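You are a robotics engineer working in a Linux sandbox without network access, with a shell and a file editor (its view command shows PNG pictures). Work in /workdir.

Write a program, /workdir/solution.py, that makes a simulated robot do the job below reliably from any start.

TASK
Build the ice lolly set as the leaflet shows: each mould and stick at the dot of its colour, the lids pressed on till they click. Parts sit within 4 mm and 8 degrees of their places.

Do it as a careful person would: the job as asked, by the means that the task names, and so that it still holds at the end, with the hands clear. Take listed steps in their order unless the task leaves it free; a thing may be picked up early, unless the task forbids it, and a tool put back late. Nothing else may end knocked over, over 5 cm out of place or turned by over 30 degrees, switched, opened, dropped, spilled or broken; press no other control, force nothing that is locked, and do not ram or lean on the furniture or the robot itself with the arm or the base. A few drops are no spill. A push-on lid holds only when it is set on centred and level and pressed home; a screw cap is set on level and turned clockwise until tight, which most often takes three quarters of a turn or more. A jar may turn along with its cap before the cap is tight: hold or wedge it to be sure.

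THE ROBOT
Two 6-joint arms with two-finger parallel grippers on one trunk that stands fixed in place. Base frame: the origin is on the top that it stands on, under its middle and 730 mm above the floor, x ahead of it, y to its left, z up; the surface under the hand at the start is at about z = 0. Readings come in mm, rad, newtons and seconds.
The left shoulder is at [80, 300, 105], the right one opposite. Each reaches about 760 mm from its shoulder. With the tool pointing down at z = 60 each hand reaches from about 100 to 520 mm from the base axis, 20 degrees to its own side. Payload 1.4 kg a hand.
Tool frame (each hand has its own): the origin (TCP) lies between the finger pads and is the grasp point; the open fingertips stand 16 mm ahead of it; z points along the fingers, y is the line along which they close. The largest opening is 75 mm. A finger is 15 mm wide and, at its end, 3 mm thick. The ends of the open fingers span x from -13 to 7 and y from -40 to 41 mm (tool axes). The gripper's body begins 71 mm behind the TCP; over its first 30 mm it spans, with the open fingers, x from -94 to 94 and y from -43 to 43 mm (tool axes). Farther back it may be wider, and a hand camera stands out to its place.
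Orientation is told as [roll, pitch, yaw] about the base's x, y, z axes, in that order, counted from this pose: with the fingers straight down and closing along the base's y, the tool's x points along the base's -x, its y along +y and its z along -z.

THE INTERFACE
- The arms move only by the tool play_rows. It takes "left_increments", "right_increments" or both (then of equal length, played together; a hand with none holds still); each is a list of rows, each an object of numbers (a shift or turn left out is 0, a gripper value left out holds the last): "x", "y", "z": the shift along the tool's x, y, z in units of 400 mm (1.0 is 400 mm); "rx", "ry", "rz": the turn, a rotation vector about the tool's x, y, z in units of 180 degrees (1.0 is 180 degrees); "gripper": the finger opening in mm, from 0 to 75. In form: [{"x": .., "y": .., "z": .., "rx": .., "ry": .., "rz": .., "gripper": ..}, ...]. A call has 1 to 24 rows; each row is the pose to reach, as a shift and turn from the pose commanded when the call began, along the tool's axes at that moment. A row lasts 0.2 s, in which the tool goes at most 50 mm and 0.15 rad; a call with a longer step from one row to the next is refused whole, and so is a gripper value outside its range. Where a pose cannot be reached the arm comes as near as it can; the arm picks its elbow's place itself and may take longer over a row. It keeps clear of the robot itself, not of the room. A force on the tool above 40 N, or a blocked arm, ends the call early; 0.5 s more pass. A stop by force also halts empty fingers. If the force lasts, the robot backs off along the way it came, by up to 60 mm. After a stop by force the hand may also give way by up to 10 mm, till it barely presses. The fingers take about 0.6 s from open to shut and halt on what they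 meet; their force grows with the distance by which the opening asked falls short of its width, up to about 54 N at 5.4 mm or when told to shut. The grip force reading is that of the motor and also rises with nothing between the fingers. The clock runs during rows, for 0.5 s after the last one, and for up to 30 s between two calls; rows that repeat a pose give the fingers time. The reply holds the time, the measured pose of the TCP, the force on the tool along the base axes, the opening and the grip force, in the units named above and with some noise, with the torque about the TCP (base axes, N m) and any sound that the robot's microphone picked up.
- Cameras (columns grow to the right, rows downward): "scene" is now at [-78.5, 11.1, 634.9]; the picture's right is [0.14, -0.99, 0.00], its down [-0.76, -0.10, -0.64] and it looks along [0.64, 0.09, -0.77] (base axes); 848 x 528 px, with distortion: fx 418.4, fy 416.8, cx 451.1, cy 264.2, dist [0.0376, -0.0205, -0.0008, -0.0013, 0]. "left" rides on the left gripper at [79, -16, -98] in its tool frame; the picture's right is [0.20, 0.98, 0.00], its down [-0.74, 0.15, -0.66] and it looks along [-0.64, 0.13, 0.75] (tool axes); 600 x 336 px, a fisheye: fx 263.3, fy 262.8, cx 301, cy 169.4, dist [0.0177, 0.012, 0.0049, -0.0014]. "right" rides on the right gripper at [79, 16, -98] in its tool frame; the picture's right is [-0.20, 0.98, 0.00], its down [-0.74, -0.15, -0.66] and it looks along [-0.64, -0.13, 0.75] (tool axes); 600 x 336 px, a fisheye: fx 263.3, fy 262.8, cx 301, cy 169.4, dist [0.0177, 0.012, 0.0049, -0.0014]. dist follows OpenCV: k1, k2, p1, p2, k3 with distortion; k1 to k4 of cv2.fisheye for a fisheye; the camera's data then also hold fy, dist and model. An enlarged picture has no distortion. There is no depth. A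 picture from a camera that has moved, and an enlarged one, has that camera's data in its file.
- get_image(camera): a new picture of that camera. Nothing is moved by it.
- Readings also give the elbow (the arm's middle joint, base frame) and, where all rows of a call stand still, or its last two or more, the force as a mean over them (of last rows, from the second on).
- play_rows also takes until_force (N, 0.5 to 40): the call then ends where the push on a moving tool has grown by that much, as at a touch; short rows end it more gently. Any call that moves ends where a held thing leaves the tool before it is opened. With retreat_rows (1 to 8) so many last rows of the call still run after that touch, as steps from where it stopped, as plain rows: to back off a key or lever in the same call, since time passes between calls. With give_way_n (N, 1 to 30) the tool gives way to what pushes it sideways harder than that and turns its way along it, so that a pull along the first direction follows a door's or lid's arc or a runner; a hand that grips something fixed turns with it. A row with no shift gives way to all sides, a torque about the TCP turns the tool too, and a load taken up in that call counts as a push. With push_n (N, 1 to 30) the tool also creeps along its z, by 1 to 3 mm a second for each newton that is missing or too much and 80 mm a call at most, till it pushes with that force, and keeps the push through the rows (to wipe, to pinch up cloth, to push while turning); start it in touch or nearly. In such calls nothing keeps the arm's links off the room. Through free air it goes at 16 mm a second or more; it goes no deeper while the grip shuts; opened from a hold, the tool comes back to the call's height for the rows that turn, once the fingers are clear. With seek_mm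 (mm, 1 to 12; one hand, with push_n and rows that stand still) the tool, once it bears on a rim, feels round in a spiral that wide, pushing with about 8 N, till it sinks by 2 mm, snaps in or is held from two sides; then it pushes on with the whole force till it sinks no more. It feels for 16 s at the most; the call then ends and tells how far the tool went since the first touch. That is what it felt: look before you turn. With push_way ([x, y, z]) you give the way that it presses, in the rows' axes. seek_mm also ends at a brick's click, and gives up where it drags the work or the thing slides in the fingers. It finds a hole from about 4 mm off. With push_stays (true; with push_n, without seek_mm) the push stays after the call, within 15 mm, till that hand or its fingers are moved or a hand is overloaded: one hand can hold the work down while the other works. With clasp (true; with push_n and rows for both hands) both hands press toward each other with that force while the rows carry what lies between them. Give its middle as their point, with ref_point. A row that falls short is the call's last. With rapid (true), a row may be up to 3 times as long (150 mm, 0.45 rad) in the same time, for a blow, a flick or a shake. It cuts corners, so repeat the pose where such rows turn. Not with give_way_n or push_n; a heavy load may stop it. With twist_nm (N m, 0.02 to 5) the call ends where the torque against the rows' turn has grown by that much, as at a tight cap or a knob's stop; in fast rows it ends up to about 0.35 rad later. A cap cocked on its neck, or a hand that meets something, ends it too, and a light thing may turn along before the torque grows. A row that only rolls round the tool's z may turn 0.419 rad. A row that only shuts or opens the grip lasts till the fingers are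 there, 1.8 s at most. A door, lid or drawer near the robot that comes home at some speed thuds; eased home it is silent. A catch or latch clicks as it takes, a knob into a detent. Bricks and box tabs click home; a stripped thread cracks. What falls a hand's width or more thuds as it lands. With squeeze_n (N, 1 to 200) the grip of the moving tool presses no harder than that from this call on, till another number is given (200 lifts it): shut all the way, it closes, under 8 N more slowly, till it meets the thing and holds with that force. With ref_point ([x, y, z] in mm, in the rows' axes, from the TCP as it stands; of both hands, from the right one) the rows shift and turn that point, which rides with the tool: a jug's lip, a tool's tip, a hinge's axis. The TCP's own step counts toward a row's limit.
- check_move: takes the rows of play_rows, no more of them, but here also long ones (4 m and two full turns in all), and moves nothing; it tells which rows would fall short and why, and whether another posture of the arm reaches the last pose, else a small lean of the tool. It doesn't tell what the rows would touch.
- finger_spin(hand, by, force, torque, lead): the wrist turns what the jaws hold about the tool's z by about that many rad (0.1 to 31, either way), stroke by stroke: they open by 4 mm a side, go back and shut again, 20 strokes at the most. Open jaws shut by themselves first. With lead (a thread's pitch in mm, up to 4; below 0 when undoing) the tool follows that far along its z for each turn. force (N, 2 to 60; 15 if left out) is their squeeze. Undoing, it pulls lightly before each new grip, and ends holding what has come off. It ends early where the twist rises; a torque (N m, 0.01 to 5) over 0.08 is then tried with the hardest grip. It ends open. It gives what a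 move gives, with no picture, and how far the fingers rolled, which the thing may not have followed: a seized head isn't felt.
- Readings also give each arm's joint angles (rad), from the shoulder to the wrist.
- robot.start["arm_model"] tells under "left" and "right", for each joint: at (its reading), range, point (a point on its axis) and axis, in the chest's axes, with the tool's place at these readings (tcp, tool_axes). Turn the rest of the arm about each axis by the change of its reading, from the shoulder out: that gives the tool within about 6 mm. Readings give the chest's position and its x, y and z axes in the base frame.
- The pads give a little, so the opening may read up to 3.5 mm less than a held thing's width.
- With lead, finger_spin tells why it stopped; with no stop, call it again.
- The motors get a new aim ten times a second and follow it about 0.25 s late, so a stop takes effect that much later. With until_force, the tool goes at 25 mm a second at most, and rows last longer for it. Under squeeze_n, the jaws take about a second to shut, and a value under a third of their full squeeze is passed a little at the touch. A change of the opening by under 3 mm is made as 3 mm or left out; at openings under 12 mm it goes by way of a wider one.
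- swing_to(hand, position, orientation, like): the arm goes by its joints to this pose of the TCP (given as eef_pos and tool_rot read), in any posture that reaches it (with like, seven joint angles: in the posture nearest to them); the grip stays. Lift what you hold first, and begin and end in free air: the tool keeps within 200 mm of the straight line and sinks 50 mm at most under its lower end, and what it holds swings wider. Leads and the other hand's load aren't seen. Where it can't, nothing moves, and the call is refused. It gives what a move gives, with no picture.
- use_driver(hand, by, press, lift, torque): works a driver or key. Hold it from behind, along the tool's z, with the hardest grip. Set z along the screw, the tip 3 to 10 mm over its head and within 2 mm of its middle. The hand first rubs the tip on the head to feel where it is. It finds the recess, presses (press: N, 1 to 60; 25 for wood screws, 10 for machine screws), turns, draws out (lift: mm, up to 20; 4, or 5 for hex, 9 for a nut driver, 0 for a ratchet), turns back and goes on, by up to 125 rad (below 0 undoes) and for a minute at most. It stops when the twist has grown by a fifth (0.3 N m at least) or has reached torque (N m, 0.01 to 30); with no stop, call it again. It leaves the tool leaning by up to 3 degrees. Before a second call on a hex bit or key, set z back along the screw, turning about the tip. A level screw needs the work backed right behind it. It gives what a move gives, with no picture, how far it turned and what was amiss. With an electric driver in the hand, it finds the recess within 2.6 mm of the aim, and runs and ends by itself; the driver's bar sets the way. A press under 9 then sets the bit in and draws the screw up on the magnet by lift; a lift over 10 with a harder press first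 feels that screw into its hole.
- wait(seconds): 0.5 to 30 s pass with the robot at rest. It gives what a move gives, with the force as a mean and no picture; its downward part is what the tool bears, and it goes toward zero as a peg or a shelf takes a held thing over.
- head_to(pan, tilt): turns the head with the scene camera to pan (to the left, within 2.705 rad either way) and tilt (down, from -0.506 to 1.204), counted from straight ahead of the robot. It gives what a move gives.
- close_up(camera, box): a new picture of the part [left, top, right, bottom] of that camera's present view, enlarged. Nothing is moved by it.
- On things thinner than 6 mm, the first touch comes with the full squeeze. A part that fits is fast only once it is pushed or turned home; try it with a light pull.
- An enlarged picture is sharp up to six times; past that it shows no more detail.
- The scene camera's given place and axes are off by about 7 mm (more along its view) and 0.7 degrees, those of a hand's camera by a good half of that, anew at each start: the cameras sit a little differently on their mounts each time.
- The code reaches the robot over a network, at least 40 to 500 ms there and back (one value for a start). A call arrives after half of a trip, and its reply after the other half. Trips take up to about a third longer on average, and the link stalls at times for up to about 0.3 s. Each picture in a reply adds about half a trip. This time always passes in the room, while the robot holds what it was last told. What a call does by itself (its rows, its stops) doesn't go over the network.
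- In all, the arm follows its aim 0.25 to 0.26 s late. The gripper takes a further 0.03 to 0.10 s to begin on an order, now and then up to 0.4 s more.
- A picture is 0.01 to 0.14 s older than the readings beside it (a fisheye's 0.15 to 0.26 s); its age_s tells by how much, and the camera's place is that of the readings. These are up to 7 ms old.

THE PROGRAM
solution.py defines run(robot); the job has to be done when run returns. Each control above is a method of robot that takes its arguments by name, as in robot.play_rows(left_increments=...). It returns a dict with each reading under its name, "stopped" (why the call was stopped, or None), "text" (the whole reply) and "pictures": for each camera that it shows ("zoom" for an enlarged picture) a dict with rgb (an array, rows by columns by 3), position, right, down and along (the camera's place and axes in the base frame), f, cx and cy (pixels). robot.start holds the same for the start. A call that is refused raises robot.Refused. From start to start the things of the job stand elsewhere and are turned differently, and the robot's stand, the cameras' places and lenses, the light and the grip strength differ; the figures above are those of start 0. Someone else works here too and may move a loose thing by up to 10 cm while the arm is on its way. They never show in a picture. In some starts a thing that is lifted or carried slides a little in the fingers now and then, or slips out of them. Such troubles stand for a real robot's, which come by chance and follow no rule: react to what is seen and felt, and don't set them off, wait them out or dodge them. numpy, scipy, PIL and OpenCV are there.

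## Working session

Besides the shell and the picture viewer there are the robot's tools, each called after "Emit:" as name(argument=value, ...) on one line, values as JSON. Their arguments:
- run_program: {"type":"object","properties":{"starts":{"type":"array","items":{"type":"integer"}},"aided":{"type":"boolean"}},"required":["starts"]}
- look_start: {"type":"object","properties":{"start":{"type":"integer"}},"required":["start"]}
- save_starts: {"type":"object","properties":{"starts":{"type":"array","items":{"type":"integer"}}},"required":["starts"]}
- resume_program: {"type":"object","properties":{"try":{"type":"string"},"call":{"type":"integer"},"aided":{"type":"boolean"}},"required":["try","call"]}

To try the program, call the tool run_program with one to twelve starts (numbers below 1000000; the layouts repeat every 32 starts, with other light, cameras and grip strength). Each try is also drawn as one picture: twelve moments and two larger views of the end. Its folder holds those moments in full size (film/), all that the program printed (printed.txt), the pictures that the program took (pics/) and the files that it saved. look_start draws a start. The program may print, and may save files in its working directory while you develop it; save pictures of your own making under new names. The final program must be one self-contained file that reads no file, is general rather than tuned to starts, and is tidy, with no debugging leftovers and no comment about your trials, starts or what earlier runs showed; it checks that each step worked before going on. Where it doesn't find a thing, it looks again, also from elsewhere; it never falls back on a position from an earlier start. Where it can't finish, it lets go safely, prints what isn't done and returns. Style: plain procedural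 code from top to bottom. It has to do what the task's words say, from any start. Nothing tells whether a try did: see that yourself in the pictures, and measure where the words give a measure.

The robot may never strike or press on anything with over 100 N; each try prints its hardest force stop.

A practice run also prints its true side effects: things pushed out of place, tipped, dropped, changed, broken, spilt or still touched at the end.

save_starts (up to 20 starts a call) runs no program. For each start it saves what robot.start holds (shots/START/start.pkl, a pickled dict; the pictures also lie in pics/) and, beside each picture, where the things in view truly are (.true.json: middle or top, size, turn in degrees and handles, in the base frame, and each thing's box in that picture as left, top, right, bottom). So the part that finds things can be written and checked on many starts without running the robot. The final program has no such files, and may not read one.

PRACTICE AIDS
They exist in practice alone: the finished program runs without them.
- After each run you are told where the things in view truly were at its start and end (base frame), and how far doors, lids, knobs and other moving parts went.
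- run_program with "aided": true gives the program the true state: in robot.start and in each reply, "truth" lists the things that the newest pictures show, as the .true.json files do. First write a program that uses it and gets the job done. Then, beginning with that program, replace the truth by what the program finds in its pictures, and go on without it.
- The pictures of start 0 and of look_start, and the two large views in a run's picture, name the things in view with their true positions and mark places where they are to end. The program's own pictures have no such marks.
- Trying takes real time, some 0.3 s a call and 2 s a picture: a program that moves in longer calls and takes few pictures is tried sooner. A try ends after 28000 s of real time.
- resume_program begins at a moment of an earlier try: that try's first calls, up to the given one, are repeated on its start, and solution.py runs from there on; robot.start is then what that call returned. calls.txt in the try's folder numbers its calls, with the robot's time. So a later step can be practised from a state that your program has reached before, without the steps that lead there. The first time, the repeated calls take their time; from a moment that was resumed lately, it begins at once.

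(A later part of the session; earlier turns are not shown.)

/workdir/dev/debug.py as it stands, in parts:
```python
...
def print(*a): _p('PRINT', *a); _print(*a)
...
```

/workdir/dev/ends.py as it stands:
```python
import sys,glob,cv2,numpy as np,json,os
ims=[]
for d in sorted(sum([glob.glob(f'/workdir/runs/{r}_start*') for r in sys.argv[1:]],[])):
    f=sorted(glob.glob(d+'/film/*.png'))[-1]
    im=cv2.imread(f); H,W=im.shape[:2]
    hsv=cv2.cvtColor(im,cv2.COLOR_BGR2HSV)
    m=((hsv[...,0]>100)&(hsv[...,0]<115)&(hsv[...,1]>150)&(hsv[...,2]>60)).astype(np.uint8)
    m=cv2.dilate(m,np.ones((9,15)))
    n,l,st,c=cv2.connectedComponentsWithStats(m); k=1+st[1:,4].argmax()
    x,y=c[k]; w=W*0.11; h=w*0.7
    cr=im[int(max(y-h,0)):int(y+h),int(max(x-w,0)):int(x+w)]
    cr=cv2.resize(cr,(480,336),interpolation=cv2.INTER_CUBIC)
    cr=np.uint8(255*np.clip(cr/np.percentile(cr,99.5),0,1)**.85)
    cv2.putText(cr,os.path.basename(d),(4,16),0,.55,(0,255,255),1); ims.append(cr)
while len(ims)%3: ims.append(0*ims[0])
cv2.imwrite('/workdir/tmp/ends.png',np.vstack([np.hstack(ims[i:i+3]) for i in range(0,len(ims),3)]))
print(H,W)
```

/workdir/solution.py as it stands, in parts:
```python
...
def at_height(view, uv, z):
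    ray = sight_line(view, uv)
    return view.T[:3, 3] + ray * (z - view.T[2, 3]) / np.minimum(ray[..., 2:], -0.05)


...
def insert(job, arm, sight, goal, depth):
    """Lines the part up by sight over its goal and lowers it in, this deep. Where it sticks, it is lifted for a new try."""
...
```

Emit:
run_program(starts=[224,235,236,237,238,239,240,241,242,243,244,245])

```text
start 224: the program ran to its end; ended at 908 s after 822 calls; force stops 0; side effects: none; picture: runs/069_start224/film.png
truly, at the start (base frame, mm): lolly stand base middle [322.0, 51.0, 13.0], turned -81.0 degrees; end frame middle [370.0, -266.0, 43.0], turned 0.0 degrees; end frame middle [435.0, -266.0, 43.0], turned 0.0 degrees; mould deck middle [340.0, -170.0, 24.0], turned 0.0 degrees; lolly mould middle [379.0, 516.0, 38.0], turned 46.0 degrees; lolly stick middle [393.0, 344.0, 58.0], turned 0.0 degrees; lolly mould middle [540.0, 356.0, 11.0], turned 164.0 degrees; lolly stick middle [287.0, 344.0, 58.0], turned 0.0 degrees; lolly mould middle [295.0, 473.0, 38.0], turned -112.0 degrees; lolly stick middle [449.0, 344.0, 58.0], turned 0.0 degrees; lolly mould middle [394.0, 418.0, 47.0], turned 0.0 degrees; lolly stick middle [341.0, 344.0, 58.0], turned 0.0 degrees; lolly mould middle [208.0, 483.0, 38.0], turned -105.0 degrees; lolly stick middle [233.0, 344.0, 58.0], turned 0.0 degrees; lolly filler middle [392.0, -364.0, 32.0], turned -83.0 degrees; drip lid middle [286.0, 266.0, 17.0], turned 0.0 degrees
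truly, at the end (base frame, mm): lolly stand base middle [322.0, 51.0, 13.0], turned -81.0 degrees; end frame middle [343.0, -79.0, 46.0], turned 99.0 degrees; end frame middle [301.0, 181.0, 46.0], turned 99.0 degrees; mould deck middle [323.0, 50.0, 65.0], turned -81.0 degrees; lolly mould middle [307.0, 149.0, 50.0], turned -81.0 degrees; lolly stick middle [308.0, 149.0, 85.0], turned -80.0 degrees; lolly mould middle [313.0, 110.0, 50.0], turned 99.0 degrees; lolly stick middle [314.0, 110.0, 85.0], turned -81.0 degrees; lolly mould middle [320.0, 70.0, 50.0], turned 99.0 degrees; lolly stick middle [320.0, 70.0, 85.0], turned -81.0 degrees; lolly mould middle [326.0, 30.0, 50.0], turned -81.0 degrees; lolly stick middle [326.0, 31.0, 85.0], turned -81.0 degrees; lolly mould middle [332.0, -9.0, 50.0], turned 99.0 degrees; lolly stick middle [333.0, -9.0, 85.0], turned -81.0 degrees; lolly filler middle [339.0, -51.0, 66.0], turned 119.0 degrees; drip lid middle [332.0, -9.0, 89.0], turned -80.0 degrees
The set is built.
seated 19 calls 822 real 976

start 235: the program ran to its end; ended at 946 s after 804 calls; force stops 0; side effects: none; picture: runs/069_start235/film.png
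truly, at the start (base frame, mm): lolly stand base middle [380.0, 0.0, 13.0], turned -90.0 degrees; end frame middle [415.0, -346.0, 43.0], turned 1.0 degrees; end frame middle [480.0, -344.0, 43.0], turned 1.0 degrees; mould deck middle [382.0, -251.0, 24.0], turned 1.0 degrees; lolly mould middle [390.0, 368.0, 47.0], turned 0.0 degrees; lolly stick middle [443.0, 294.0, 58.0], turned 0.0 degrees; lolly mould middle [498.0, 368.0, 47.0], turned 0.0 degrees; lolly stick middle [337.0, 294.0, 58.0], turned 0.0 degrees; lolly mould middle [336.0, 368.0, 47.0], turned 0.0 degrees; lolly stick middle [499.0, 294.0, 58.0], turned 0.0 degrees; lolly mould middle [436.0, 441.0, 38.0], turned -33.0 degrees; lolly stick middle [391.0, 294.0, 58.0], turned 0.0 degrees; lolly mould middle [255.0, 442.0, 38.0], turned -33.0 degrees; lolly stick middle [283.0, 294.0, 58.0], turned 0.0 degrees; lolly filler middle [504.0, -96.0, 32.0], turned 126.0 degrees; drip lid middle [336.0, 216.0, 17.0], turned 0.0 degrees
truly, at the end (base frame, mm): lolly stand base middle [380.0, 0.0, 13.0], turned -90.0 degrees; end frame middle [380.0, 132.0, 46.0], turned 90.0 degrees; end frame middle [380.0, -132.0, 46.0], turned 90.0 degrees; mould deck middle [381.0, 0.0, 65.0], turned -90.0 degrees; lolly mould middle [381.0, 99.0, 50.0], turned -90.0 degrees; lolly stick middle [381.0, 99.0, 85.0], turned -89.0 degrees; lolly mould middle [381.0, 60.0, 50.0], turned -90.0 degrees; lolly stick middle [381.0, 60.0, 85.0], turned -89.0 degrees; lolly mould middle [381.0, 20.0, 50.0], turned -90.0 degrees; lolly stick middle [381.0, 20.0, 85.0], turned -90.0 degrees; lolly mould middle [381.0, -20.0, 50.0], turned -90.0 degrees; lolly stick middle [381.0, -20.0, 85.0], turned -89.0 degrees;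 lolly mould middle [380.0, -60.0, 50.0], turned -90.0 degrees; lolly stick middle [381.0, -60.0, 85.0], turned -89.0 degrees; lolly filler middle [381.0, -102.0, 66.0], turned 138.0 degrees; drip lid middle [381.0, -20.0, 89.0], turned -90.0 degrees
The set is built.
seated 19 calls 804 real 949

start 236: the program ran to its end; ended at 849 s after 815 calls; force stops 0; side effects: none; picture: runs/069_start236/film.png
truly, at the start (base frame, mm): lolly stand base middle [372.0, 12.0, 13.0], turned -89.0 degrees; end frame middle [411.0, -334.0, 43.0], turned -4.0 degrees; end frame middle [476.0, -338.0, 43.0], turned -4.0 degrees; mould deck middle [387.0, -236.0, 24.0], turned -4.0 degrees; lolly mould middle [390.0, 368.0, 47.0], turned 0.0 degrees; lolly stick middle [443.0, 294.0, 58.0], turned 0.0 degrees; lolly mould middle [539.0, 345.0, 38.0], turned -160.0 degrees; lolly stick middle [337.0, 294.0, 58.0], turned 0.0 degrees; lolly mould middle [336.0, 368.0, 47.0], turned 0.0 degrees; lolly stick middle [499.0, 294.0, 58.0], turned 0.0 degrees; lolly mould middle [444.0, 368.0, 47.0], turned 0.0 degrees; lolly stick middle [391.0, 294.0, 58.0], turned 0.0 degrees; lolly mould middle [223.0, 352.0, 38.0], turned -120.0 degrees; lolly stick middle [283.0, 294.0, 58.0], turned 0.0 degrees; lolly filler middle [335.0, -367.0, 41.0], turned 38.0 degrees; drip lid middle [336.0, 216.0, 17.0], turned 0.0 degrees
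truly, at the end (base frame, mm): lolly stand base middle [372.0, 12.0, 13.0], turned -89.0 degrees; end frame middle [369.0, 144.0, 46.0], turned 91.0 degrees; end frame middle [374.0, -120.0, 46.0], turned 91.0 degrees; mould deck middle [371.0, 13.0, 65.0], turned -89.0 degrees; lolly mould middle [370.0, 113.0, 50.0], turned -89.0 degrees; lolly stick middle [370.0, 113.0, 85.0], turned -89.0 degrees; lolly mould middle [370.0, 73.0, 50.0], turned 91.0 degrees; lolly stick middle [370.0, 73.0, 85.0], turned -89.0 degrees; lolly mould middle [371.0, 33.0, 50.0], turned -89.0 degrees; lolly stick middle [371.0, 33.0, 85.0], turned -88.0 degrees; lolly mould middle [372.0, -7.0, 50.0], turned -89.0 degrees; lolly stick middle [372.0, -8.0, 85.0], turned -89.0 degrees; lolly mould middle [372.0, -47.0, 50.0], turned 91.0 degrees; lolly stick middle [372.0, -47.0, 85.0], turned -89.0 degrees; lolly filler middle [374.0, -88.0, 66.0], turned -152.0 degrees; drip lid middle [372.0, -47.0, 89.0], turned -89.0 degrees
Trying again: the white lid is not where it was
The set is built.
seated 19 calls 815 real 955

start 237: the program ran to its end; ended at 1110 s after 856 calls; force stops 0; side effects: none; picture: runs/069_start237/film.png
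truly, at the start (base frame, mm): lolly stand base middle [413.0, 6.0, 13.0], turned -77.0 degrees; end frame middle [416.0, -339.0, 43.0], turned 2.0 degrees; end frame middle [481.0, -336.0, 43.0], turned 2.0 degrees; mould deck middle [382.0, -244.0, 24.0], turned 2.0 degrees; lolly mould middle [390.0, 368.0, 47.0], turned 0.0 degrees; lolly stick middle [443.0, 294.0, 58.0], turned 0.0 degrees; lolly mould middle [566.0, 314.0, 38.0], turned 103.0 degrees; lolly stick middle [337.0, 294.0, 58.0], turned 0.0 degrees; lolly mould middle [341.0, 418.0, 38.0], turned -179.0 degrees; lolly stick middle [499.0, 294.0, 58.0], turned 0.0 degrees; lolly mould middle [476.0, 450.0, 38.0], turned -137.0 degrees; lolly stick middle [391.0, 294.0, 58.0], turned 0.0 degrees; lolly mould middle [282.0, 368.0, 47.0], turned 0.0 degrees; lolly stick middle [283.0, 294.0, 58.0], turned 0.0 degrees; lolly filler middle [601.0, -276.0, 32.0], turned -118.0 degrees; drip lid middle [336.0, 216.0, 17.0], turned 0.0 degrees
truly, at the end (base frame, mm): lolly stand base middle [413.0, 6.0, 13.0], turned -77.0 degrees; end frame middle [384.0, 135.0, 46.0], turned 103.0 degrees; end frame middle [443.0, -123.0, 46.0], turned 103.0 degrees; mould deck middle [414.0, 6.0, 65.0], turned -77.0 degrees; lolly mould middle [392.0, 104.0, 50.0], turned -77.0 degrees; lolly stick middle [393.0, 104.0, 85.0], turned -77.0 degrees; lolly mould middle [401.0, 64.0, 50.0], turned 103.0 degrees; lolly stick middle [402.0, 64.0, 85.0], turned -77.0 degrees; lolly mould middle [410.0, 25.0, 50.0], turned 103.0 degrees; lolly stick middle [410.0, 25.0, 85.0], turned -77.0 degrees; lolly mould middle [419.0, -14.0, 50.0], turned 103.0 degrees; lolly stick middle [419.0, -14.0, 85.0], turned -77.0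 degrees; lolly mould middle [428.0, -53.0, 50.0], turned -77.0 degrees; lolly stick middle [428.0, -53.0, 85.0], turned -78.0 degrees; lolly filler middle [437.0, -93.0, 66.0], turned -34.0 degrees; drip lid middle [419.0, -14.0, 89.0], turned -77.0 degrees
The set is built.
seated 19 calls 856 real 1134

start 238: the program ran to its end; ended at 941 s after 854 calls; force stops 0; side effects: none; picture: runs/069_start238/film.png
truly, at the start (base frame, mm): lolly stand base middle [393.0, -5.0, 13.0], turned -85.0 degrees; end frame middle [379.0, -340.0, 43.0], turned -8.0 degrees; end frame middle [443.0, -349.0, 43.0], turned -8.0 degrees; mould deck middle [362.0, -241.0, 24.0], turned -8.0 degrees; lolly mould middle [390.0, 368.0, 47.0], turned 0.0 degrees; lolly stick middle [443.0, 294.0, 58.0], turned 0.0 degrees; lolly mould middle [533.0, 439.0, 11.0], turned 66.0 degrees; lolly stick middle [337.0, 294.0, 58.0], turned 0.0 degrees; lolly mould middle [336.0, 368.0, 47.0], turned 0.0 degrees; lolly stick middle [499.0, 294.0, 58.0], turned 0.0 degrees; lolly mould middle [444.0, 368.0, 47.0], turned 0.0 degrees; lolly stick middle [391.0, 294.0, 58.0], turned 0.0 degrees; lolly mould middle [259.0, 447.0, 38.0], turned -153.0 degrees; lolly stick middle [283.0, 294.0, 58.0], turned 0.0 degrees; lolly filler middle [546.0, -305.0, 32.0], turned -53.0 degrees; drip lid middle [335.0, 249.0, 17.0], turned 81.0 degrees
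truly, at the end (base frame, mm): lolly stand base middle [393.0, -5.0, 13.0], turned -85.0 degrees; end frame middle [382.0, 127.0, 46.0], turned 95.0 degrees; end frame middle [405.0, -136.0, 46.0], turned 95.0 degrees; mould deck middle [394.0, -5.0, 65.0], turned -85.0 degrees; lolly mould middle [386.0, 95.0, 50.0], turned -85.0 degrees; lolly stick middle [386.0, 94.0, 85.0], turned -84.0 degrees; lolly mould middle [389.0, 54.0, 50.0], turned -85.0 degrees; lolly stick middle [390.0, 54.0, 85.0], turned -85.0 degrees; lolly mould middle [393.0, 14.0, 50.0], turned -85.0 degrees; lolly stick middle [393.0, 14.0, 85.0], turned -84.0 degrees; lolly mould middle [396.0, -26.0, 50.0], turned -85.0 degrees; lolly stick middle [396.0, -26.0, 85.0], turned -85.0 degrees; lolly mould middle [399.0, -65.0, 50.0], turned 95.0 degrees; lolly stick middle [399.0, -65.0, 85.0], turned -86.0 degrees; lolly filler middle [403.0, -107.0, 66.0], turned 19.0 degrees; drip lid middle [393.0, 14.0, 89.0], turned 95.0 degrees
The set is built.
seated 19 calls 854 real 1035

start 239: the program ran to its end; ended at 876 s after 794 calls; force stops 0; side effects: none; picture: runs/069_start239/film.png
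truly, at the start (base frame, mm): lolly stand base middle [372.0, 7.0, 13.0], turned -94.0 degrees; end frame middle [413.0, -325.0, 43.0], turned 13.0 degrees; end frame middle [476.0, -311.0, 43.0], turned 13.0 degrees; mould deck middle [362.0, -238.0, 24.0], turned 13.0 degrees; lolly mould middle [390.0, 368.0, 47.0], turned 0.0 degrees; lolly stick middle [443.0, 294.0, 58.0], turned 0.0 degrees; lolly mould middle [478.0, 432.0, 38.0], turned 95.0 degrees; lolly stick middle [337.0, 294.0, 58.0], turned 0.0 degrees; lolly mould middle [336.0, 368.0, 47.0], turned 0.0 degrees; lolly stick middle [499.0, 294.0, 58.0], turned 0.0 degrees; lolly mould middle [444.0, 368.0, 47.0], turned 0.0 degrees; lolly stick middle [391.0, 294.0, 58.0], turned 0.0 degrees; lolly mould middle [226.0, 397.0, 38.0], turned -159.0 degrees; lolly stick middle [283.0, 294.0, 58.0], turned 0.0 degrees; lolly filler middle [475.0, 50.0, 32.0], turned -141.0 degrees; drip lid middle [336.0, 216.0, 17.0], turned 0.0 degrees
truly, at the end (base frame, mm): lolly stand base middle [372.0, 7.0, 13.0], turned -94.0 degrees; end frame middle [381.0, 138.0, 46.0], turned 86.0 degrees; end frame middle [362.0, -125.0, 46.0], turned 86.0 degrees; mould deck middle [372.0, 6.0, 65.0], turned -94.0 degrees; lolly mould middle [379.0, 105.0, 50.0], turned -94.0 degrees; lolly stick middle [379.0, 106.0, 85.0], turned -93.0 degrees; lolly mould middle [376.0, 65.0, 50.0], turned 86.0 degrees; lolly stick middle [376.0, 65.0, 85.0], turned -94.0 degrees; lolly mould middle [374.0, 26.0, 50.0], turned -94.0 degrees; lolly stick middle [373.0, 25.0, 85.0], turned -94.0 degrees; lolly mould middle [371.0, -14.0, 50.0], turned -94.0 degrees; lolly stick middle [371.0, -14.0, 85.0], turned -94.0 degrees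; lolly mould middle [368.0, -54.0, 50.0], turned 86.0 degrees; lolly stick middle [368.0, -54.0, 85.0], turned -93.0 degrees; lolly filler middle [366.0, -95.0, 66.0], turned -153.0 degrees; drip lid middle [371.0, -14.0, 89.0], turned -94.0 degrees
The set is built.
seated 19 calls 794 real 942

start 240: the program ran to its end; ended at 1113 s after 843 calls; force stops 0; side effects: none; picture: runs/069_start240/film.png
truly, at the start (base frame, mm): lolly stand base middle [330.0, 50.0, 13.0], turned -90.0 degrees; end frame middle [370.0, -266.0, 43.0], turned 0.0 degrees; end frame middle [435.0, -266.0, 43.0], turned 0.0 degrees; mould deck middle [340.0, -170.0, 24.0], turned 0.0 degrees; lolly mould middle [309.0, 390.0, 47.0], turned -63.0 degrees; lolly stick middle [393.0, 344.0, 58.0], turned 0.0 degrees; lolly mould middle [529.0, 495.0, 11.0], turned 4.0 degrees; lolly stick middle [287.0, 344.0, 58.0], turned 0.0 degrees; lolly mould middle [309.0, 497.0, 11.0], turned -94.0 degrees; lolly stick middle [449.0, 344.0, 58.0], turned 0.0 degrees; lolly mould middle [394.0, 418.0, 47.0], turned 0.0 degrees; lolly stick middle [341.0, 344.0, 58.0], turned 0.0 degrees; lolly mould middle [232.0, 418.0, 47.0], turned 0.0 degrees; lolly stick middle [233.0, 344.0, 58.0], turned 0.0 degrees; lolly filler middle [355.0, -350.0, 32.0], turned -81.0 degrees; drip lid middle [286.0, 266.0, 17.0], turned 0.0 degrees
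truly, at the end (base frame, mm): lolly stand base middle [330.0, 50.0, 13.0], turned -90.0 degrees; end frame middle [330.0, 182.0, 46.0], turned 90.0 degrees; end frame middle [330.0, -82.0, 46.0], turned 90.0 degrees; mould deck middle [331.0, 51.0, 65.0], turned -90.0 degrees; lolly mould middle [331.0, 150.0, 50.0], turned 90.0 degrees; lolly stick middle [331.0, 150.0, 85.0], turned -90.0 degrees; lolly mould middle [331.0, 111.0, 50.0], turned 90.0 degrees; lolly stick middle [331.0, 110.0, 85.0], turned -90.0 degrees; lolly mould middle [331.0, 70.0, 50.0], turned 90.0 degrees; lolly stick middle [331.0, 70.0, 85.0], turned -90.0 degrees; lolly mould middle [331.0, 30.0, 50.0], turned -90.0 degrees; lolly stick middle [331.0, 31.0, 85.0], turned -90.0 degrees; lolly mould middle [330.0, -9.0, 50.0], turned -90.0 degrees; lolly stick middle [331.0, -9.0, 85.0], turned -90.0 degrees; lolly filler middle [330.0, -51.0, 66.0], turned 10.0 degrees; drip lid middle [330.0, -9.0, 89.0], turned -90.0 degrees
The set is built.
seated 19 calls 843 real 1106

start 241: the program ran to its end; ended at 1081 s after 829 calls; force stops 0; side effects: none; picture: runs/069_start241/film.png
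truly, at the start (base frame, mm): lolly stand base middle [382.0, 9.0, 13.0], turned -93.0 degrees; end frame middle [409.0, -317.0, 43.0], turned 5.0 degrees; end frame middle [474.0, -312.0, 43.0], turned 5.0 degrees; mould deck middle [371.0, -224.0, 24.0], turned 5.0 degrees; lolly mould middle [390.0, 368.0, 47.0], turned 0.0 degrees; lolly stick middle [443.0, 294.0, 58.0], turned 0.0 degrees; lolly mould middle [589.0, 383.0, 11.0], turned 35.0 degrees; lolly stick middle [337.0, 294.0, 58.0], turned 0.0 degrees; lolly mould middle [336.0, 368.0, 47.0], turned 0.0 degrees; lolly stick middle [499.0, 294.0, 58.0], turned 0.0 degrees; lolly mould middle [440.0, 431.0, 38.0], turned -156.0 degrees; lolly stick middle [391.0, 294.0, 58.0], turned 0.0 degrees; lolly mould middle [282.0, 434.0, 38.0], turned 69.0 degrees; lolly stick middle [283.0, 294.0, 58.0], turned 0.0 degrees; lolly filler middle [308.0, -293.0, 41.0], turned -85.0 degrees; drip lid middle [336.0, 216.0, 17.0], turned 0.0 degrees
truly, at the end (base frame, mm): lolly stand base middle [382.0, 9.0, 13.0], turned -93.0 degrees; end frame middle [388.0, 141.0, 46.0], turned 87.0 degrees; end frame middle [376.0, -123.0, 46.0], turned 87.0 degrees; mould deck middle [381.0, 10.0, 65.0], turned -93.0 degrees; lolly mould middle [386.0, 110.0, 50.0], turned -93.0 degrees; lolly stick middle [385.0, 110.0, 85.0], turned -92.0 degrees; lolly mould middle [385.0, 70.0, 50.0], turned -93.0 degrees; lolly stick middle [384.0, 70.0, 85.0], turned -92.0 degrees; lolly mould middle [382.0, 30.0, 50.0], turned -93.0 degrees; lolly stick middle [382.0, 30.0, 85.0], turned -92.0 degrees; lolly mould middle [380.0, -10.0, 50.0], turned 87.0 degrees; lolly stick middle [380.0, -9.0, 85.0], turned -93.0 degrees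; lolly mould middle [378.0, -50.0, 50.0], turned -93.0 degrees; lolly stick middle [378.0, -50.0, 85.0], turned -92.0 degrees; lolly filler middle [376.0, -93.0, 66.0], turned -78.0 degrees; drip lid middle [380.0, -10.0, 89.0], turned -93.0 degrees
The set is built.
seated 19 calls 829 real 1046

start 242: the program ran to its end; ended at 903 s after 869 calls; force stops 0; side effects: none; picture: runs/069_start242/film.png
truly, at the start (base frame, mm): lolly stand base middle [389.0, -7.0, 13.0], turned -88.0 degrees; end frame middle [387.0, -358.0, 43.0], turned -9.0 degrees; end frame middle [452.0, -368.0, 43.0], turned -9.0 degrees; mould deck middle [372.0, -258.0, 24.0], turned -9.0 degrees; lolly mould middle [374.0, 441.0, 38.0], turned 93.0 degrees; lolly stick middle [443.0, 294.0, 58.0], turned 0.0 degrees; lolly stick middle [337.0, 294.0, 58.0], turned 0.0 degrees; lolly mould middle [336.0, 368.0, 47.0], turned 0.0 degrees; lolly stick middle [499.0, 294.0, 58.0], turned 0.0 degrees; lolly mould middle [459.0, 441.0, 11.0], turned -98.0 degrees; lolly stick middle [391.0, 294.0, 58.0], turned 0.0 degrees; lolly mould middle [229.0, 377.0, 38.0], turned 65.0 degrees; lolly stick middle [283.0, 294.0, 58.0], turned 0.0 degrees; lolly filler middle [493.0, -349.0, 41.0], turned -102.0 degrees; drip lid middle [336.0, 216.0, 17.0], turned 0.0 degrees; drip lid middle [390.0, 216.0, 17.0], turned 0.0 degrees
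truly, at the end (base frame, mm): lolly stand base middle [389.0, -7.0, 13.0], turned -88.0 degrees; end frame middle [383.0, 125.0, 46.0], turned 92.0 degrees; end frame middle [394.0, -139.0, 46.0], turned 92.0 degrees; mould deck middle [388.0, -8.0, 65.0], turned -88.0 degrees; lolly mould middle [385.0, 92.0, 50.0], turned -88.0 degrees; lolly stick middle [385.0, 91.0, 85.0], turned -87.0 degrees; lolly mould middle [386.0, 52.0, 50.0], turned 92.0 degrees; lolly stick middle [386.0, 52.0, 85.0], turned -88.0 degrees; lolly mould middle [388.0, 12.0, 50.0], turned -88.0 degrees; lolly stick middle [388.0, 12.0, 85.0], turned -87.0 degrees; lolly mould middle [389.0, -28.0, 50.0], turned -88.0 degrees; lolly stick middle [389.0, -28.0, 85.0], turned -88.0 degrees; lolly mould middle [391.0, -68.0, 50.0], turned -88.0 degrees; lolly stick middle [391.0, -68.0, 85.0], turned -88.0 degrees; lolly filler middle [392.0, -110.0, 66.0], turned -35.0 degrees; drip lid middle [389.0, -28.0, 89.0], turned -88.0 degrees
Trying again: the white lid has moved
The set is built.
seated 19 calls 869 real 1044

start 243: the program ran to its end; ended at 873 s after 809 calls; force stops 0; side effects: none; picture: runs/069_start243/film.png
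truly, at the start (base frame, mm): lolly stand base middle [416.0, 10.0, 13.0], turned -86.0 degrees; end frame middle [420.0, -316.0, 43.0], turned 0.0 degrees; end frame middle [485.0, -316.0, 43.0], turned 0.0 degrees; mould deck middle [390.0, -220.0, 24.0], turned 0.0 degrees; lolly mould middle [382.0, 434.0, 38.0], turned -101.0 degrees; lolly stick middle [445.0, 294.0, 58.0], turned 0.0 degrees; lolly mould middle [524.0, 396.0, 47.0], turned 59.0 degrees; lolly stick middle [337.0, 294.0, 58.0], turned 0.0 degrees; lolly mould middle [365.0, 384.0, 47.0], turned -18.0 degrees; lolly stick middle [497.0, 294.0, 58.0], turned 0.0 degrees; lolly mould middle [444.0, 368.0, 47.0], turned 0.0 degrees; lolly stick middle [391.0, 294.0, 58.0], turned 0.0 degrees; lolly mould middle [218.0, 436.0, 38.0], turned -8.0 degrees; lolly stick middle [282.0, 294.0, 58.0], turned 0.0 degrees; lolly filler middle [291.0, -404.0, 32.0], turned -162.0 degrees; drip lid middle [336.0, 216.0, 17.0], turned 0.0 degrees
truly, at the end (base frame, mm): lolly stand base middle [415.0, 10.0, 13.0], turned -86.0 degrees; end frame middle [406.0, 142.0, 46.0], turned 94.0 degrees; end frame middle [424.0, -122.0, 46.0], turned 94.0 degrees; mould deck middle [415.0, 10.0, 65.0], turned -86.0 degrees; lolly mould middle [407.0, 110.0, 50.0], turned 94.0 degrees; lolly stick middle [407.0, 110.0, 85.0], turned -86.0 degrees; lolly mould middle [410.0, 69.0, 50.0], turned 94.0 degrees; lolly stick middle [410.0, 69.0, 85.0], turned -86.0 degrees; lolly mould middle [413.0, 30.0, 50.0], turned -86.0 degrees; lolly stick middle [413.0, 30.0, 85.0], turned -86.0 degrees; lolly mould middle [416.0, -10.0, 50.0], turned -86.0 degrees; lolly stick middle [416.0, -11.0, 85.0], turned -86.0 degrees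; lolly mould middle [419.0, -50.0, 50.0], turned -86.0 degrees; lolly stick middle [419.0, -50.0, 85.0], turned -86.0 degrees; lolly filler middle [421.0, -92.0, 66.0], turned 12.0 degrees; drip lid middle [416.0, -10.0, 89.0], turned -86.0 degrees
The set is built.
seated 19 calls 809 real 956

start 244: the program ran to its end; ended at 1098 s after 866 calls; force stops 0; side effects: none; picture: runs/069_start244/film.png
truly, at the start (base frame, mm): lolly stand base middle [403.0, -2.0, 13.0], turned -106.0 degrees; end frame middle [399.0, -338.0, 43.0], turned -7.0 degrees; end frame middle [463.0, -346.0, 43.0], turned -7.0 degrees; mould deck middle [381.0, -239.0, 24.0], turned -7.0 degrees; lolly mould middle [384.0, 453.0, 38.0], turned 158.0 degrees; lolly stick middle [443.0, 294.0, 58.0], turned 0.0 degrees; lolly mould middle [462.0, 441.0, 38.0], turned 103.0 degrees; lolly stick middle [337.0, 294.0, 58.0], turned 0.0 degrees; lolly mould middle [336.0, 368.0, 47.0], turned 0.0 degrees; lolly stick middle [499.0, 294.0, 58.0], turned 0.0 degrees; lolly mould middle [444.0, 368.0, 47.0], turned 0.0 degrees; lolly stick middle [391.0, 294.0, 58.0], turned 0.0 degrees; lolly mould middle [316.0, 442.0, 38.0], turned 154.0 degrees; lolly stick middle [283.0, 294.0, 58.0], turned 0.0 degrees; lolly filler middle [640.0, -291.0, 32.0], turned -64.0 degrees; drip lid middle [336.0, 216.0, 17.0], turned 0.0 degrees
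truly, at the end (base frame, mm): lolly stand base middle [403.0, -2.0, 13.0], turned -106.0 degrees; end frame middle [439.0, 125.0, 46.0], turned 74.0 degrees; end frame middle [367.0, -129.0, 46.0], turned 74.0 degrees; mould deck middle [403.0, -3.0, 65.0], turned -106.0 degrees; lolly mould middle [431.0, 93.0, 50.0], turned 74.0 degrees; lolly stick middle [431.0, 92.0, 85.0], turned 74.0 degrees; lolly mould middle [419.0, 54.0, 50.0], turned 74.0 degrees; lolly stick middle [419.0, 54.0, 85.0], turned 74.0 degrees; lolly mould middle [409.0, 16.0, 50.0], turned -106.0 degrees; lolly stick middle [409.0, 15.0, 85.0], turned -105.0 degrees; lolly mould middle [397.0, -22.0, 50.0], turned -106.0 degrees; lolly stick middle [397.0, -22.0, 85.0], turned -106.0 degrees; lolly mould middle [387.0, -61.0, 50.0], turned -106.0 degrees; lolly stick middle [387.0, -62.0, 85.0], turned -105.0 degrees; lolly filler middle [376.0, -101.0, 66.0], turned -11.0 degrees; drip lid middle [397.0, -22.0, 89.0], turned 74.0 degrees
Trying again: the white lid is not where it was
The set is built.
seated 19 calls 866 real 1149

start 245: the program ran to its end; ended at 903 s after 812 calls; force stops 0; side effects: none; picture: runs/069_start245/film.png
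truly, at the start (base frame, mm): lolly stand base middle [381.0, 44.0, 13.0], turned -88.0 degrees; end frame middle [405.0, -292.0, 43.0], turned 6.0 degrees; end frame middle [469.0, -285.0, 43.0], turned 6.0 degrees; mould deck middle [365.0, -199.0, 24.0], turned 6.0 degrees; lolly mould middle [392.0, 483.0, 38.0], turned -17.0 degrees; lolly stick middle [443.0, 344.0, 58.0], turned 0.0 degrees; lolly mould middle [584.0, 427.0, 11.0], turned 163.0 degrees; lolly stick middle [337.0, 344.0, 58.0], turned 0.0 degrees; lolly mould middle [326.0, 486.0, 38.0], turned 145.0 degrees; lolly stick middle [499.0, 344.0, 58.0], turned 0.0 degrees; lolly mould middle [444.0, 418.0, 47.0], turned 0.0 degrees; lolly stick middle [391.0, 344.0, 58.0], turned 0.0 degrees; lolly mould middle [257.0, 440.0, 47.0], turned -14.0 degrees; lolly stick middle [283.0, 344.0, 58.0], turned 0.0 degrees; lolly filler middle [493.0, 9.0, 32.0], turned -143.0 degrees; drip lid middle [336.0, 266.0, 17.0], turned 0.0 degrees
truly, at the end (base frame, mm): lolly stand base middle [381.0, 44.0, 13.0], turned -88.0 degrees; end frame middle [377.0, 176.0, 46.0], turned 92.0 degrees; end frame middle [386.0, -88.0, 46.0], turned 92.0 degrees; mould deck middle [382.0, 44.0, 65.0], turned -88.0 degrees; lolly mould middle [379.0, 144.0, 50.0], turned 92.0 degrees; lolly stick middle [379.0, 144.0, 85.0], turned -87.0 degrees; lolly mould middle [380.0, 104.0, 50.0], turned 92.0 degrees; lolly stick middle [380.0, 104.0, 85.0], turned -87.0 degrees; lolly mould middle [381.0, 63.0, 50.0], turned 92.0 degrees; lolly stick middle [382.0, 63.0, 85.0], turned -87.0 degrees; lolly mould middle [383.0, 23.0, 50.0], turned -88.0 degrees; lolly stick middle [383.0, 23.0, 85.0], turned -87.0 degrees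; lolly mould middle [384.0, -17.0, 50.0], turned -88.0 degrees; lolly stick middle [384.0, -17.0, 85.0], turned -87.0 degrees; lolly filler middle [386.0, -57.0, 66.0], turned -149.0 degrees; drip lid middle [383.0, 23.0, 89.0], turned -87.0 degrees
Trying again: the orange mould is not where it was
The set is built.
seated 19 calls 812 real 958
```

```bash
cd /workdir; for d in runs/069_*; do echo -n "$d "; grep -E " cal (left|right)" $d/log.txt | awk '{h=$5; n[h]=$6; k[h]=$7} END{for(h in n) printf "%s %s/%s  ",h,k[h],n[h]}'; grep calibrated $d/log.txt | awk '{printf "%s ",$1}'; echo; done; python3 dev/ends.py 069; python3 - <<'E'
import glob,re,numpy as np
for p in('064','065','067','068','069'):
    V={}
    for f in glob.glob(f'/workdir/runs/{p}_*/log.txt'):
        for l in open(f):
            m=re.search(r'look (\w+) hand \[([^\]]*)\]',l)
            if m: V.setdefault(m[1],[]).append([float(x) for x in m[2].split()][:3])
    for k in('come_to','aim','place'):
        v=np.array(V[k]); print(p,k,len(v),'mean',v.mean(0).round(2),'rms',np.sqrt((v**2).mean(0)).round(2),end=' | ')
    print()
E
```

```text
runs/069_start224 left 8/8  right 8/8  [51 [82 
runs/069_start235 left 8/8  right 8/9  [51 [85 
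runs/069_start236 left 8/8  right 8/8  [47 [78 
runs/069_start237 left 8/8  right 8/8  [47 [76 
runs/069_start238 left 8/8  right 8/8  [56 [86 
runs/069_start239 left 8/8  right 8/8  [49 [80 
runs/069_start240 left 8/9  right 8/9  [54 [87 
runs/069_start241 left 8/8  right 8/8  [51 [82 
runs/069_start242 left 8/8  right 8/8  [54 [84 
runs/069_start243 left 8/9  right 8/8  [51 [82 
runs/069_start244 left 8/10  right 8/8  [56 [85 
runs/069_start245 left 8/8  right 8/8  [48 [77 
400 640
064 come_to 247 mean [ 0.14 -0.73 -0.25] rms [1.28 1.18 1.14] | 064 aim 465 mean [-0.74 -0.58 -0.27] rms [1.4  1.25 0.76] | 064 place 228 mean [ 0.05 -0.2   0.31] rms [0.82 0.83 0.79] | 
065 come_to 256 mean [ 0.   -0.4  -0.35] rms [1.24 1.43 1.26] | 065 aim 475 mean [-0.67 -0.29 -0.4 ] rms [1.34 1.04 0.8 ] | 065 place 234 mean [-0.02 -0.1   0.2 ] rms [0.74 0.79 0.73] | 
067 come_to 246 mean [-0.   -0.36 -0.49] rms [1.39 1.6  1.31] | 067 aim 480 mean [-0.8  -0.34 -0.46] rms [1.46 1.26 0.84] | 067 place 229 mean [-0.1  -0.04  0.23] rms [0.88 0.87 0.75] | 
068 come_to 230 mean [ 0.34 -1.08 -0.63] rms [1.35 1.66 1.24] | 068 aim 447 mean [-0.57 -0.31 -0.46] rms [1.41 1.17 0.77] | 068 place 210 mean [ 0.11 -0.05  0.07] rms [0.77 0.91 0.75] | 
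069 come_to 245 mean [ 0.2  -0.75 -0.79] rms [1.24 1.2  1.26] | 069 aim 477 mean [-0.45 -0.28 -0.65] rms [1.33 1.03 0.96] | 069 place 228 mean [ 0.08 -0.2  -0.01] rms [0.84 0.81 0.79] | 
```

View /workdir/tmp/ends.png

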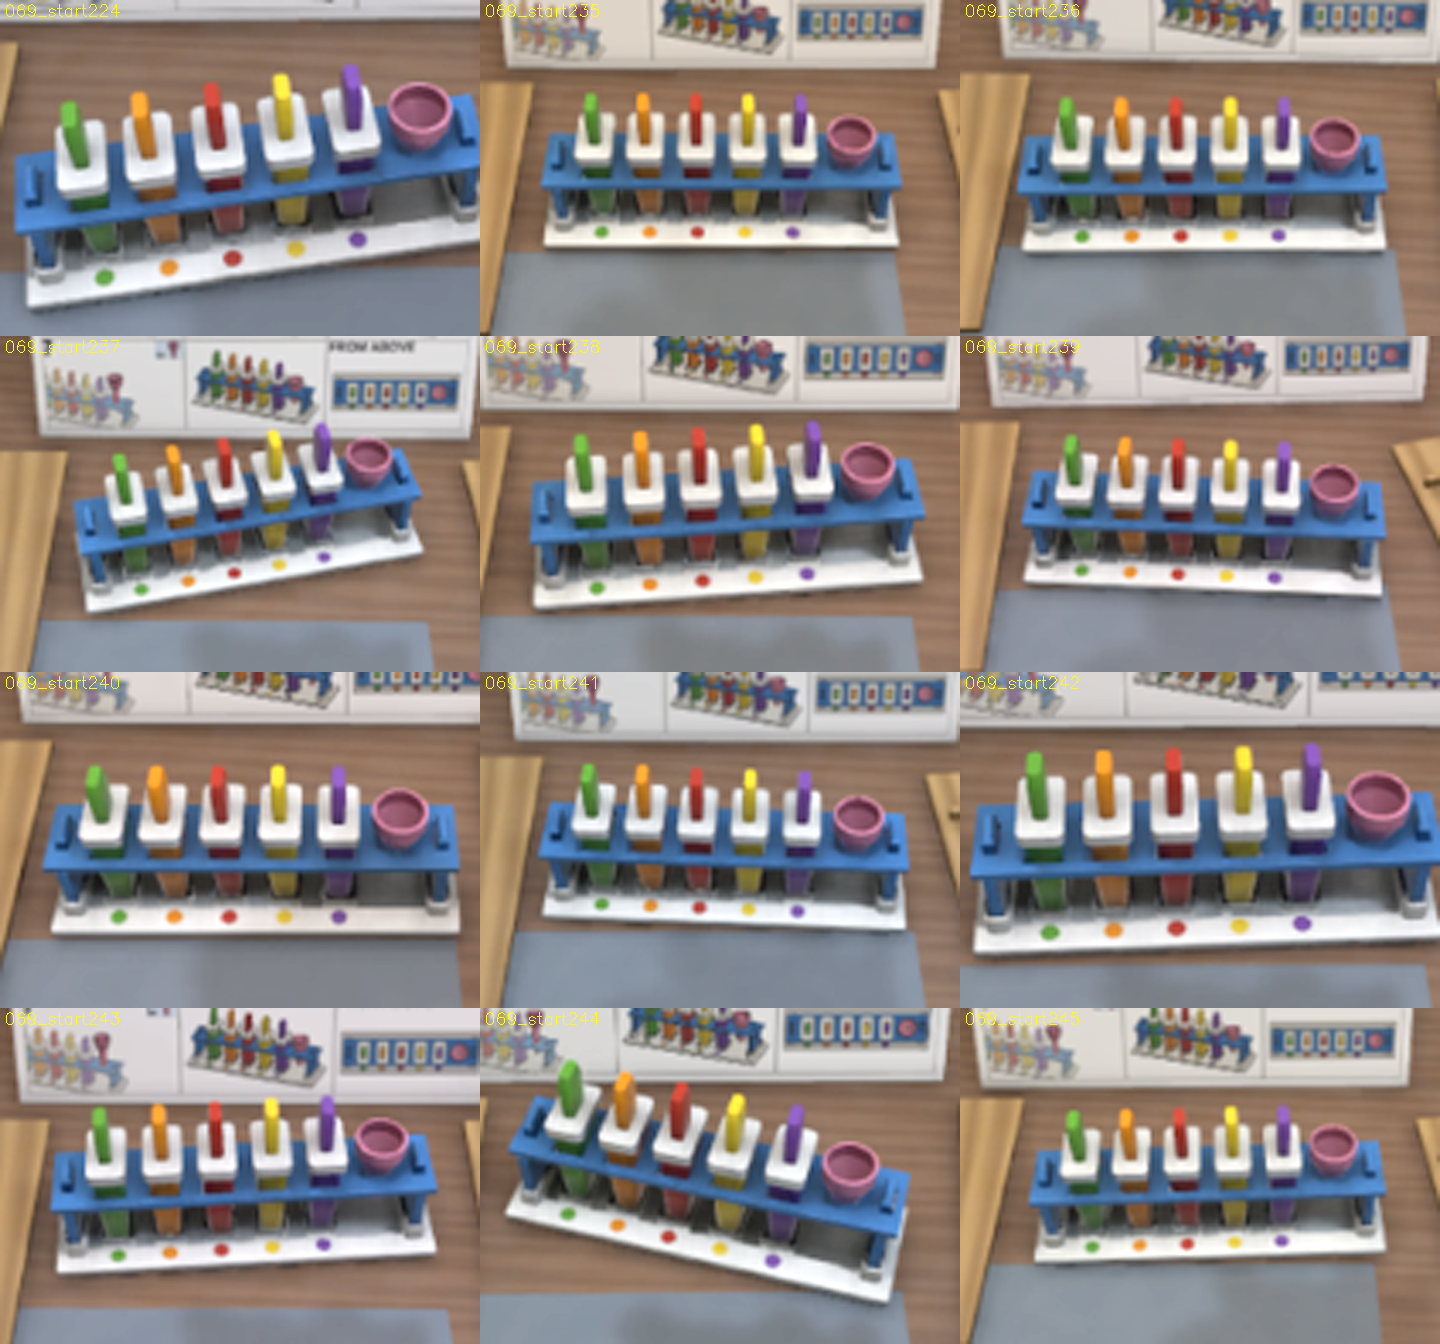

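```bash
cd /workdir; python3 - <<'E'
import sys; sys.path.insert(0,'dev'); from rep import rep
rep('p5','''            points = at_height(view, np.vstack([middle, (left, top) + np.mgrid[:2, :2].reshape(2, 4).T * (width, rows)]), height)
''','''            corners = (left, top) + np.mgrid[:2, :2].reshape(2, 4).T * (width, rows)
            points = at_height(view, np.vstack([middle, corners]), height)
''')
rep('p7','''    yaw, tilt, swing, way, far = job.random.uniform((-np.pi, -0.9, -0.6, -np.pi, 30), (np.pi, 0.9, 0.6, np.pi, 120), (count, 5)).T
''','''    yaw, tilt, swing, way, far = job.random.uniform((-np.pi, -0.9, -0.6, -np.pi, 30),
                                                    (np.pi, 0.9, 0.6, np.pi, 120), (count, 5)).T
''')
E
cat src/p*.py > solution.py; cp solution.py tmp/solution_070.py; python3 - <<'E'
import ast,builtins,re
s=open('/workdir/solution.py').read(); t=ast.parse(s)
names=[n.id for n in ast.walk(t) if isinstance(n,ast.Name) and isinstance(n.ctx,ast.Load)]
top=[n.name for n in t.body if isinstance(n,(ast.FunctionDef,ast.ClassDef))]+[x.id for n in t.body if isinstance(n,ast.Assign) for y in n.targets for x in ast.walk(y) if isinstance(x,ast.Name)]
print('unused',[n for n in top if n not in names]); print('dups',[n for n in set(top) if top.count(n)>1])
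stored={n.id for n in ast.walk(t) if isinstance(n,ast.Name) and isinstance(n.ctx,ast.Store)}|{a.arg for a in ast.walk(t) if isinstance(a,ast.arg)}|{n.name for n in ast.walk(t) if isinstance(n,(ast.FunctionDef,ast.ClassDef,ast.ExceptHandler))}|{(a.asname or a.name) for a in ast.walk(t) if isinstance(a,ast.alias)}
print('undefined',set(names)-stored-set(dir(builtins))); print(len(s.split('\n')), re.findall(r'open\(|pickle|truth|debug|imwrite',s))
E
sed -n '/^def viewpoints/,/^# -----/p' solution.py
```

```text
unused ['leaning', 'run']
dups ['SHAPES']
undefined set()
2220 []
def viewpoints(job, arm, points, count):
    """Postures, unlike one another, from which the hand's camera looks down on most of the points past the fingers."""
    yaw, tilt, swing, across, down, far = job.random.uniform((-2.4, -0.4, -0.5, -0.6, -0.45, 170),
                                                             (2.4, 0.6, 0.5, 0.6, 0.4, 340), (20000, 6)).T
    tools = spin(Z, yaw) @ spin(Y, -tilt) @ spin(X, swing) @ FINGERS_DOWN
    cameras = tools @ arm.mount @ spin(Y, across) @ spin(X, -down)
    tools[:, :3, 3] = points.mean(0) - cameras[:, :3, 3] - far[:, None] * cameras[:, :3, 2]
    angles = link_angles(arm, tools)
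    view = wide_view(job, arm.hand)
    uv = project(view, (inv(tools @ arm.mount) @ np.c_[points, np.ones(len(points))].T)[:, :3].transpose(0, 2, 1))
    fingers = cv2.dilate(covered(view, parts_now(arm)[:3], view.image.shape[:2]), np.ones((15, 15)))
    shown = in_picture(view, uv, 25) & (np.abs(uv[..., 0] - view.lens["cx"]) < 230)
    shown[shown] = fingers[tuple(np.int32(uv[shown]).T[::-1])] == 0
    steep = unit((tools @ arm.mount)[:, None, :3, 3] - points)[..., 2].min(1) > 0.35
    angles = angles[(room_at(angles) > 0.12) & (np.abs(angles[:, 4]) < 0.7) & (shown.mean(1) > 0.85) & steep][:500]
    angles = angles[clearance(arm_balls(arm, angles, arm.opening), obstacles(job), 80) > 50]
    chosen = [np.median(angles, 0)] if len(angles) else []
    for _ in range(min(count, len(angles))):
        apart = norm((angles[:, None] - chosen) * (3, 2, 2, 1.5, 1.5, 1), axis=2).min(1)
        chosen.append(angles[apart.argmin() if len(chosen) == 1 else apart.argmax()])
    return chosen[1:]


def fit_arm(job, arm, sightings):
    """Finds the joints' zeros, the camera's mount and the arm's stand that best explain where its camera was seen to be.

    Gives the sum of the squared misfits.
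    """
    doubt = np.r_[np.array([0.7, 0.4, 0.4, 2.3, 2.3, 2.3]) * DEG, spread(3, 4, 0.3, 0.3), spread(7, 0.5, 0.25, 0.4)]
    postures = np.reshape([angles for angles, _ in sightings], (-1, 6))

    def misfit(x):
        arm.zero, arm.mount, arm.stand = x[:6], arm.told_mount @ pose(x[6:9], x[9:12]), nudge(job.base.T, x[12:])
        cameras = arm.stand @ tool_pose(postures + arm.zero, arm.hand) @ arm.mount
        offs = [offset(job.base.T, seen @ inv(camera)) for (_, seen), camera in zip(sightings, cameras)]
        return np.concatenate([off / spread(0.6, 0.6, 0.3, 0.17) for off in offs] + [x / doubt])

    left = misfit(least_squares(misfit, np.zeros(18), x_scale=doubt, ftol=1e-3).x)
    arm.fix = arm.stand
    note_tool(arm, tool_pose(arm.q, arm.hand))
    return left @ left


def fit_to_agreeing(job, arm, sightings):
    """Fits the arm to the sightings, without those that disagree with the rest. Gives how many are left."""
    while True:
        rests = [sightings[:k] + sightings[k + 1:] for k in range(len(sightings))]
        costs = [fit_arm(job, arm, rest) for rest in rests]
        if fit_arm(job, arm, sightings) < min(costs, default=0) + 35:
            return len(sightings)
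        sightings = rests[np.argmin(costs)]


def calibrate(job, arm):
    """Looks at the base from several sides to learn where the camera and fingers truly are; says whether it could."""
    dots, sightings, count, arm.doubt = dots_on(job.base, job.dots), [], 0, 30
    points = np.vstack([carry(job.base.T, square(PLATE, 270, 70))] + [dot.T[:3, 3] for dot in dots])
    set_fingers(job, arm, 15)
    for angles in viewpoints(job, arm, points, 14):
        travel(job, arm, angles)
        take_in(job, job.robot.wait(seconds=0.5))
        view = wide_view(job, arm.hand)
        seen = base_by_dots(job, view)
        if seen is None:
            continue
        riders = [view] + view.robot
        for rider in riders:
            rider.T = job.base.T @ inv(seen) @ rider.T
        fit([view], [job.base] + dots, [freedom(riders, job.base.T, spread(8, 15, 3, 3))], everything(job),
            (6, 4, 3, 2, 1.5, 1, 0.7, 0.5), (12, 8))
        if job.base.match > 0.55:
            sightings.append((arm.angles - arm.zero, view.T))
            count = fit_to_agreeing(job, arm, sightings)
            arm.doubt = max(0, 24 - 6 * count)
        if count >= 8:
            break
    park(job, arm)
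    return count >= 5


# ---------------------------------------------------------------- planning
```

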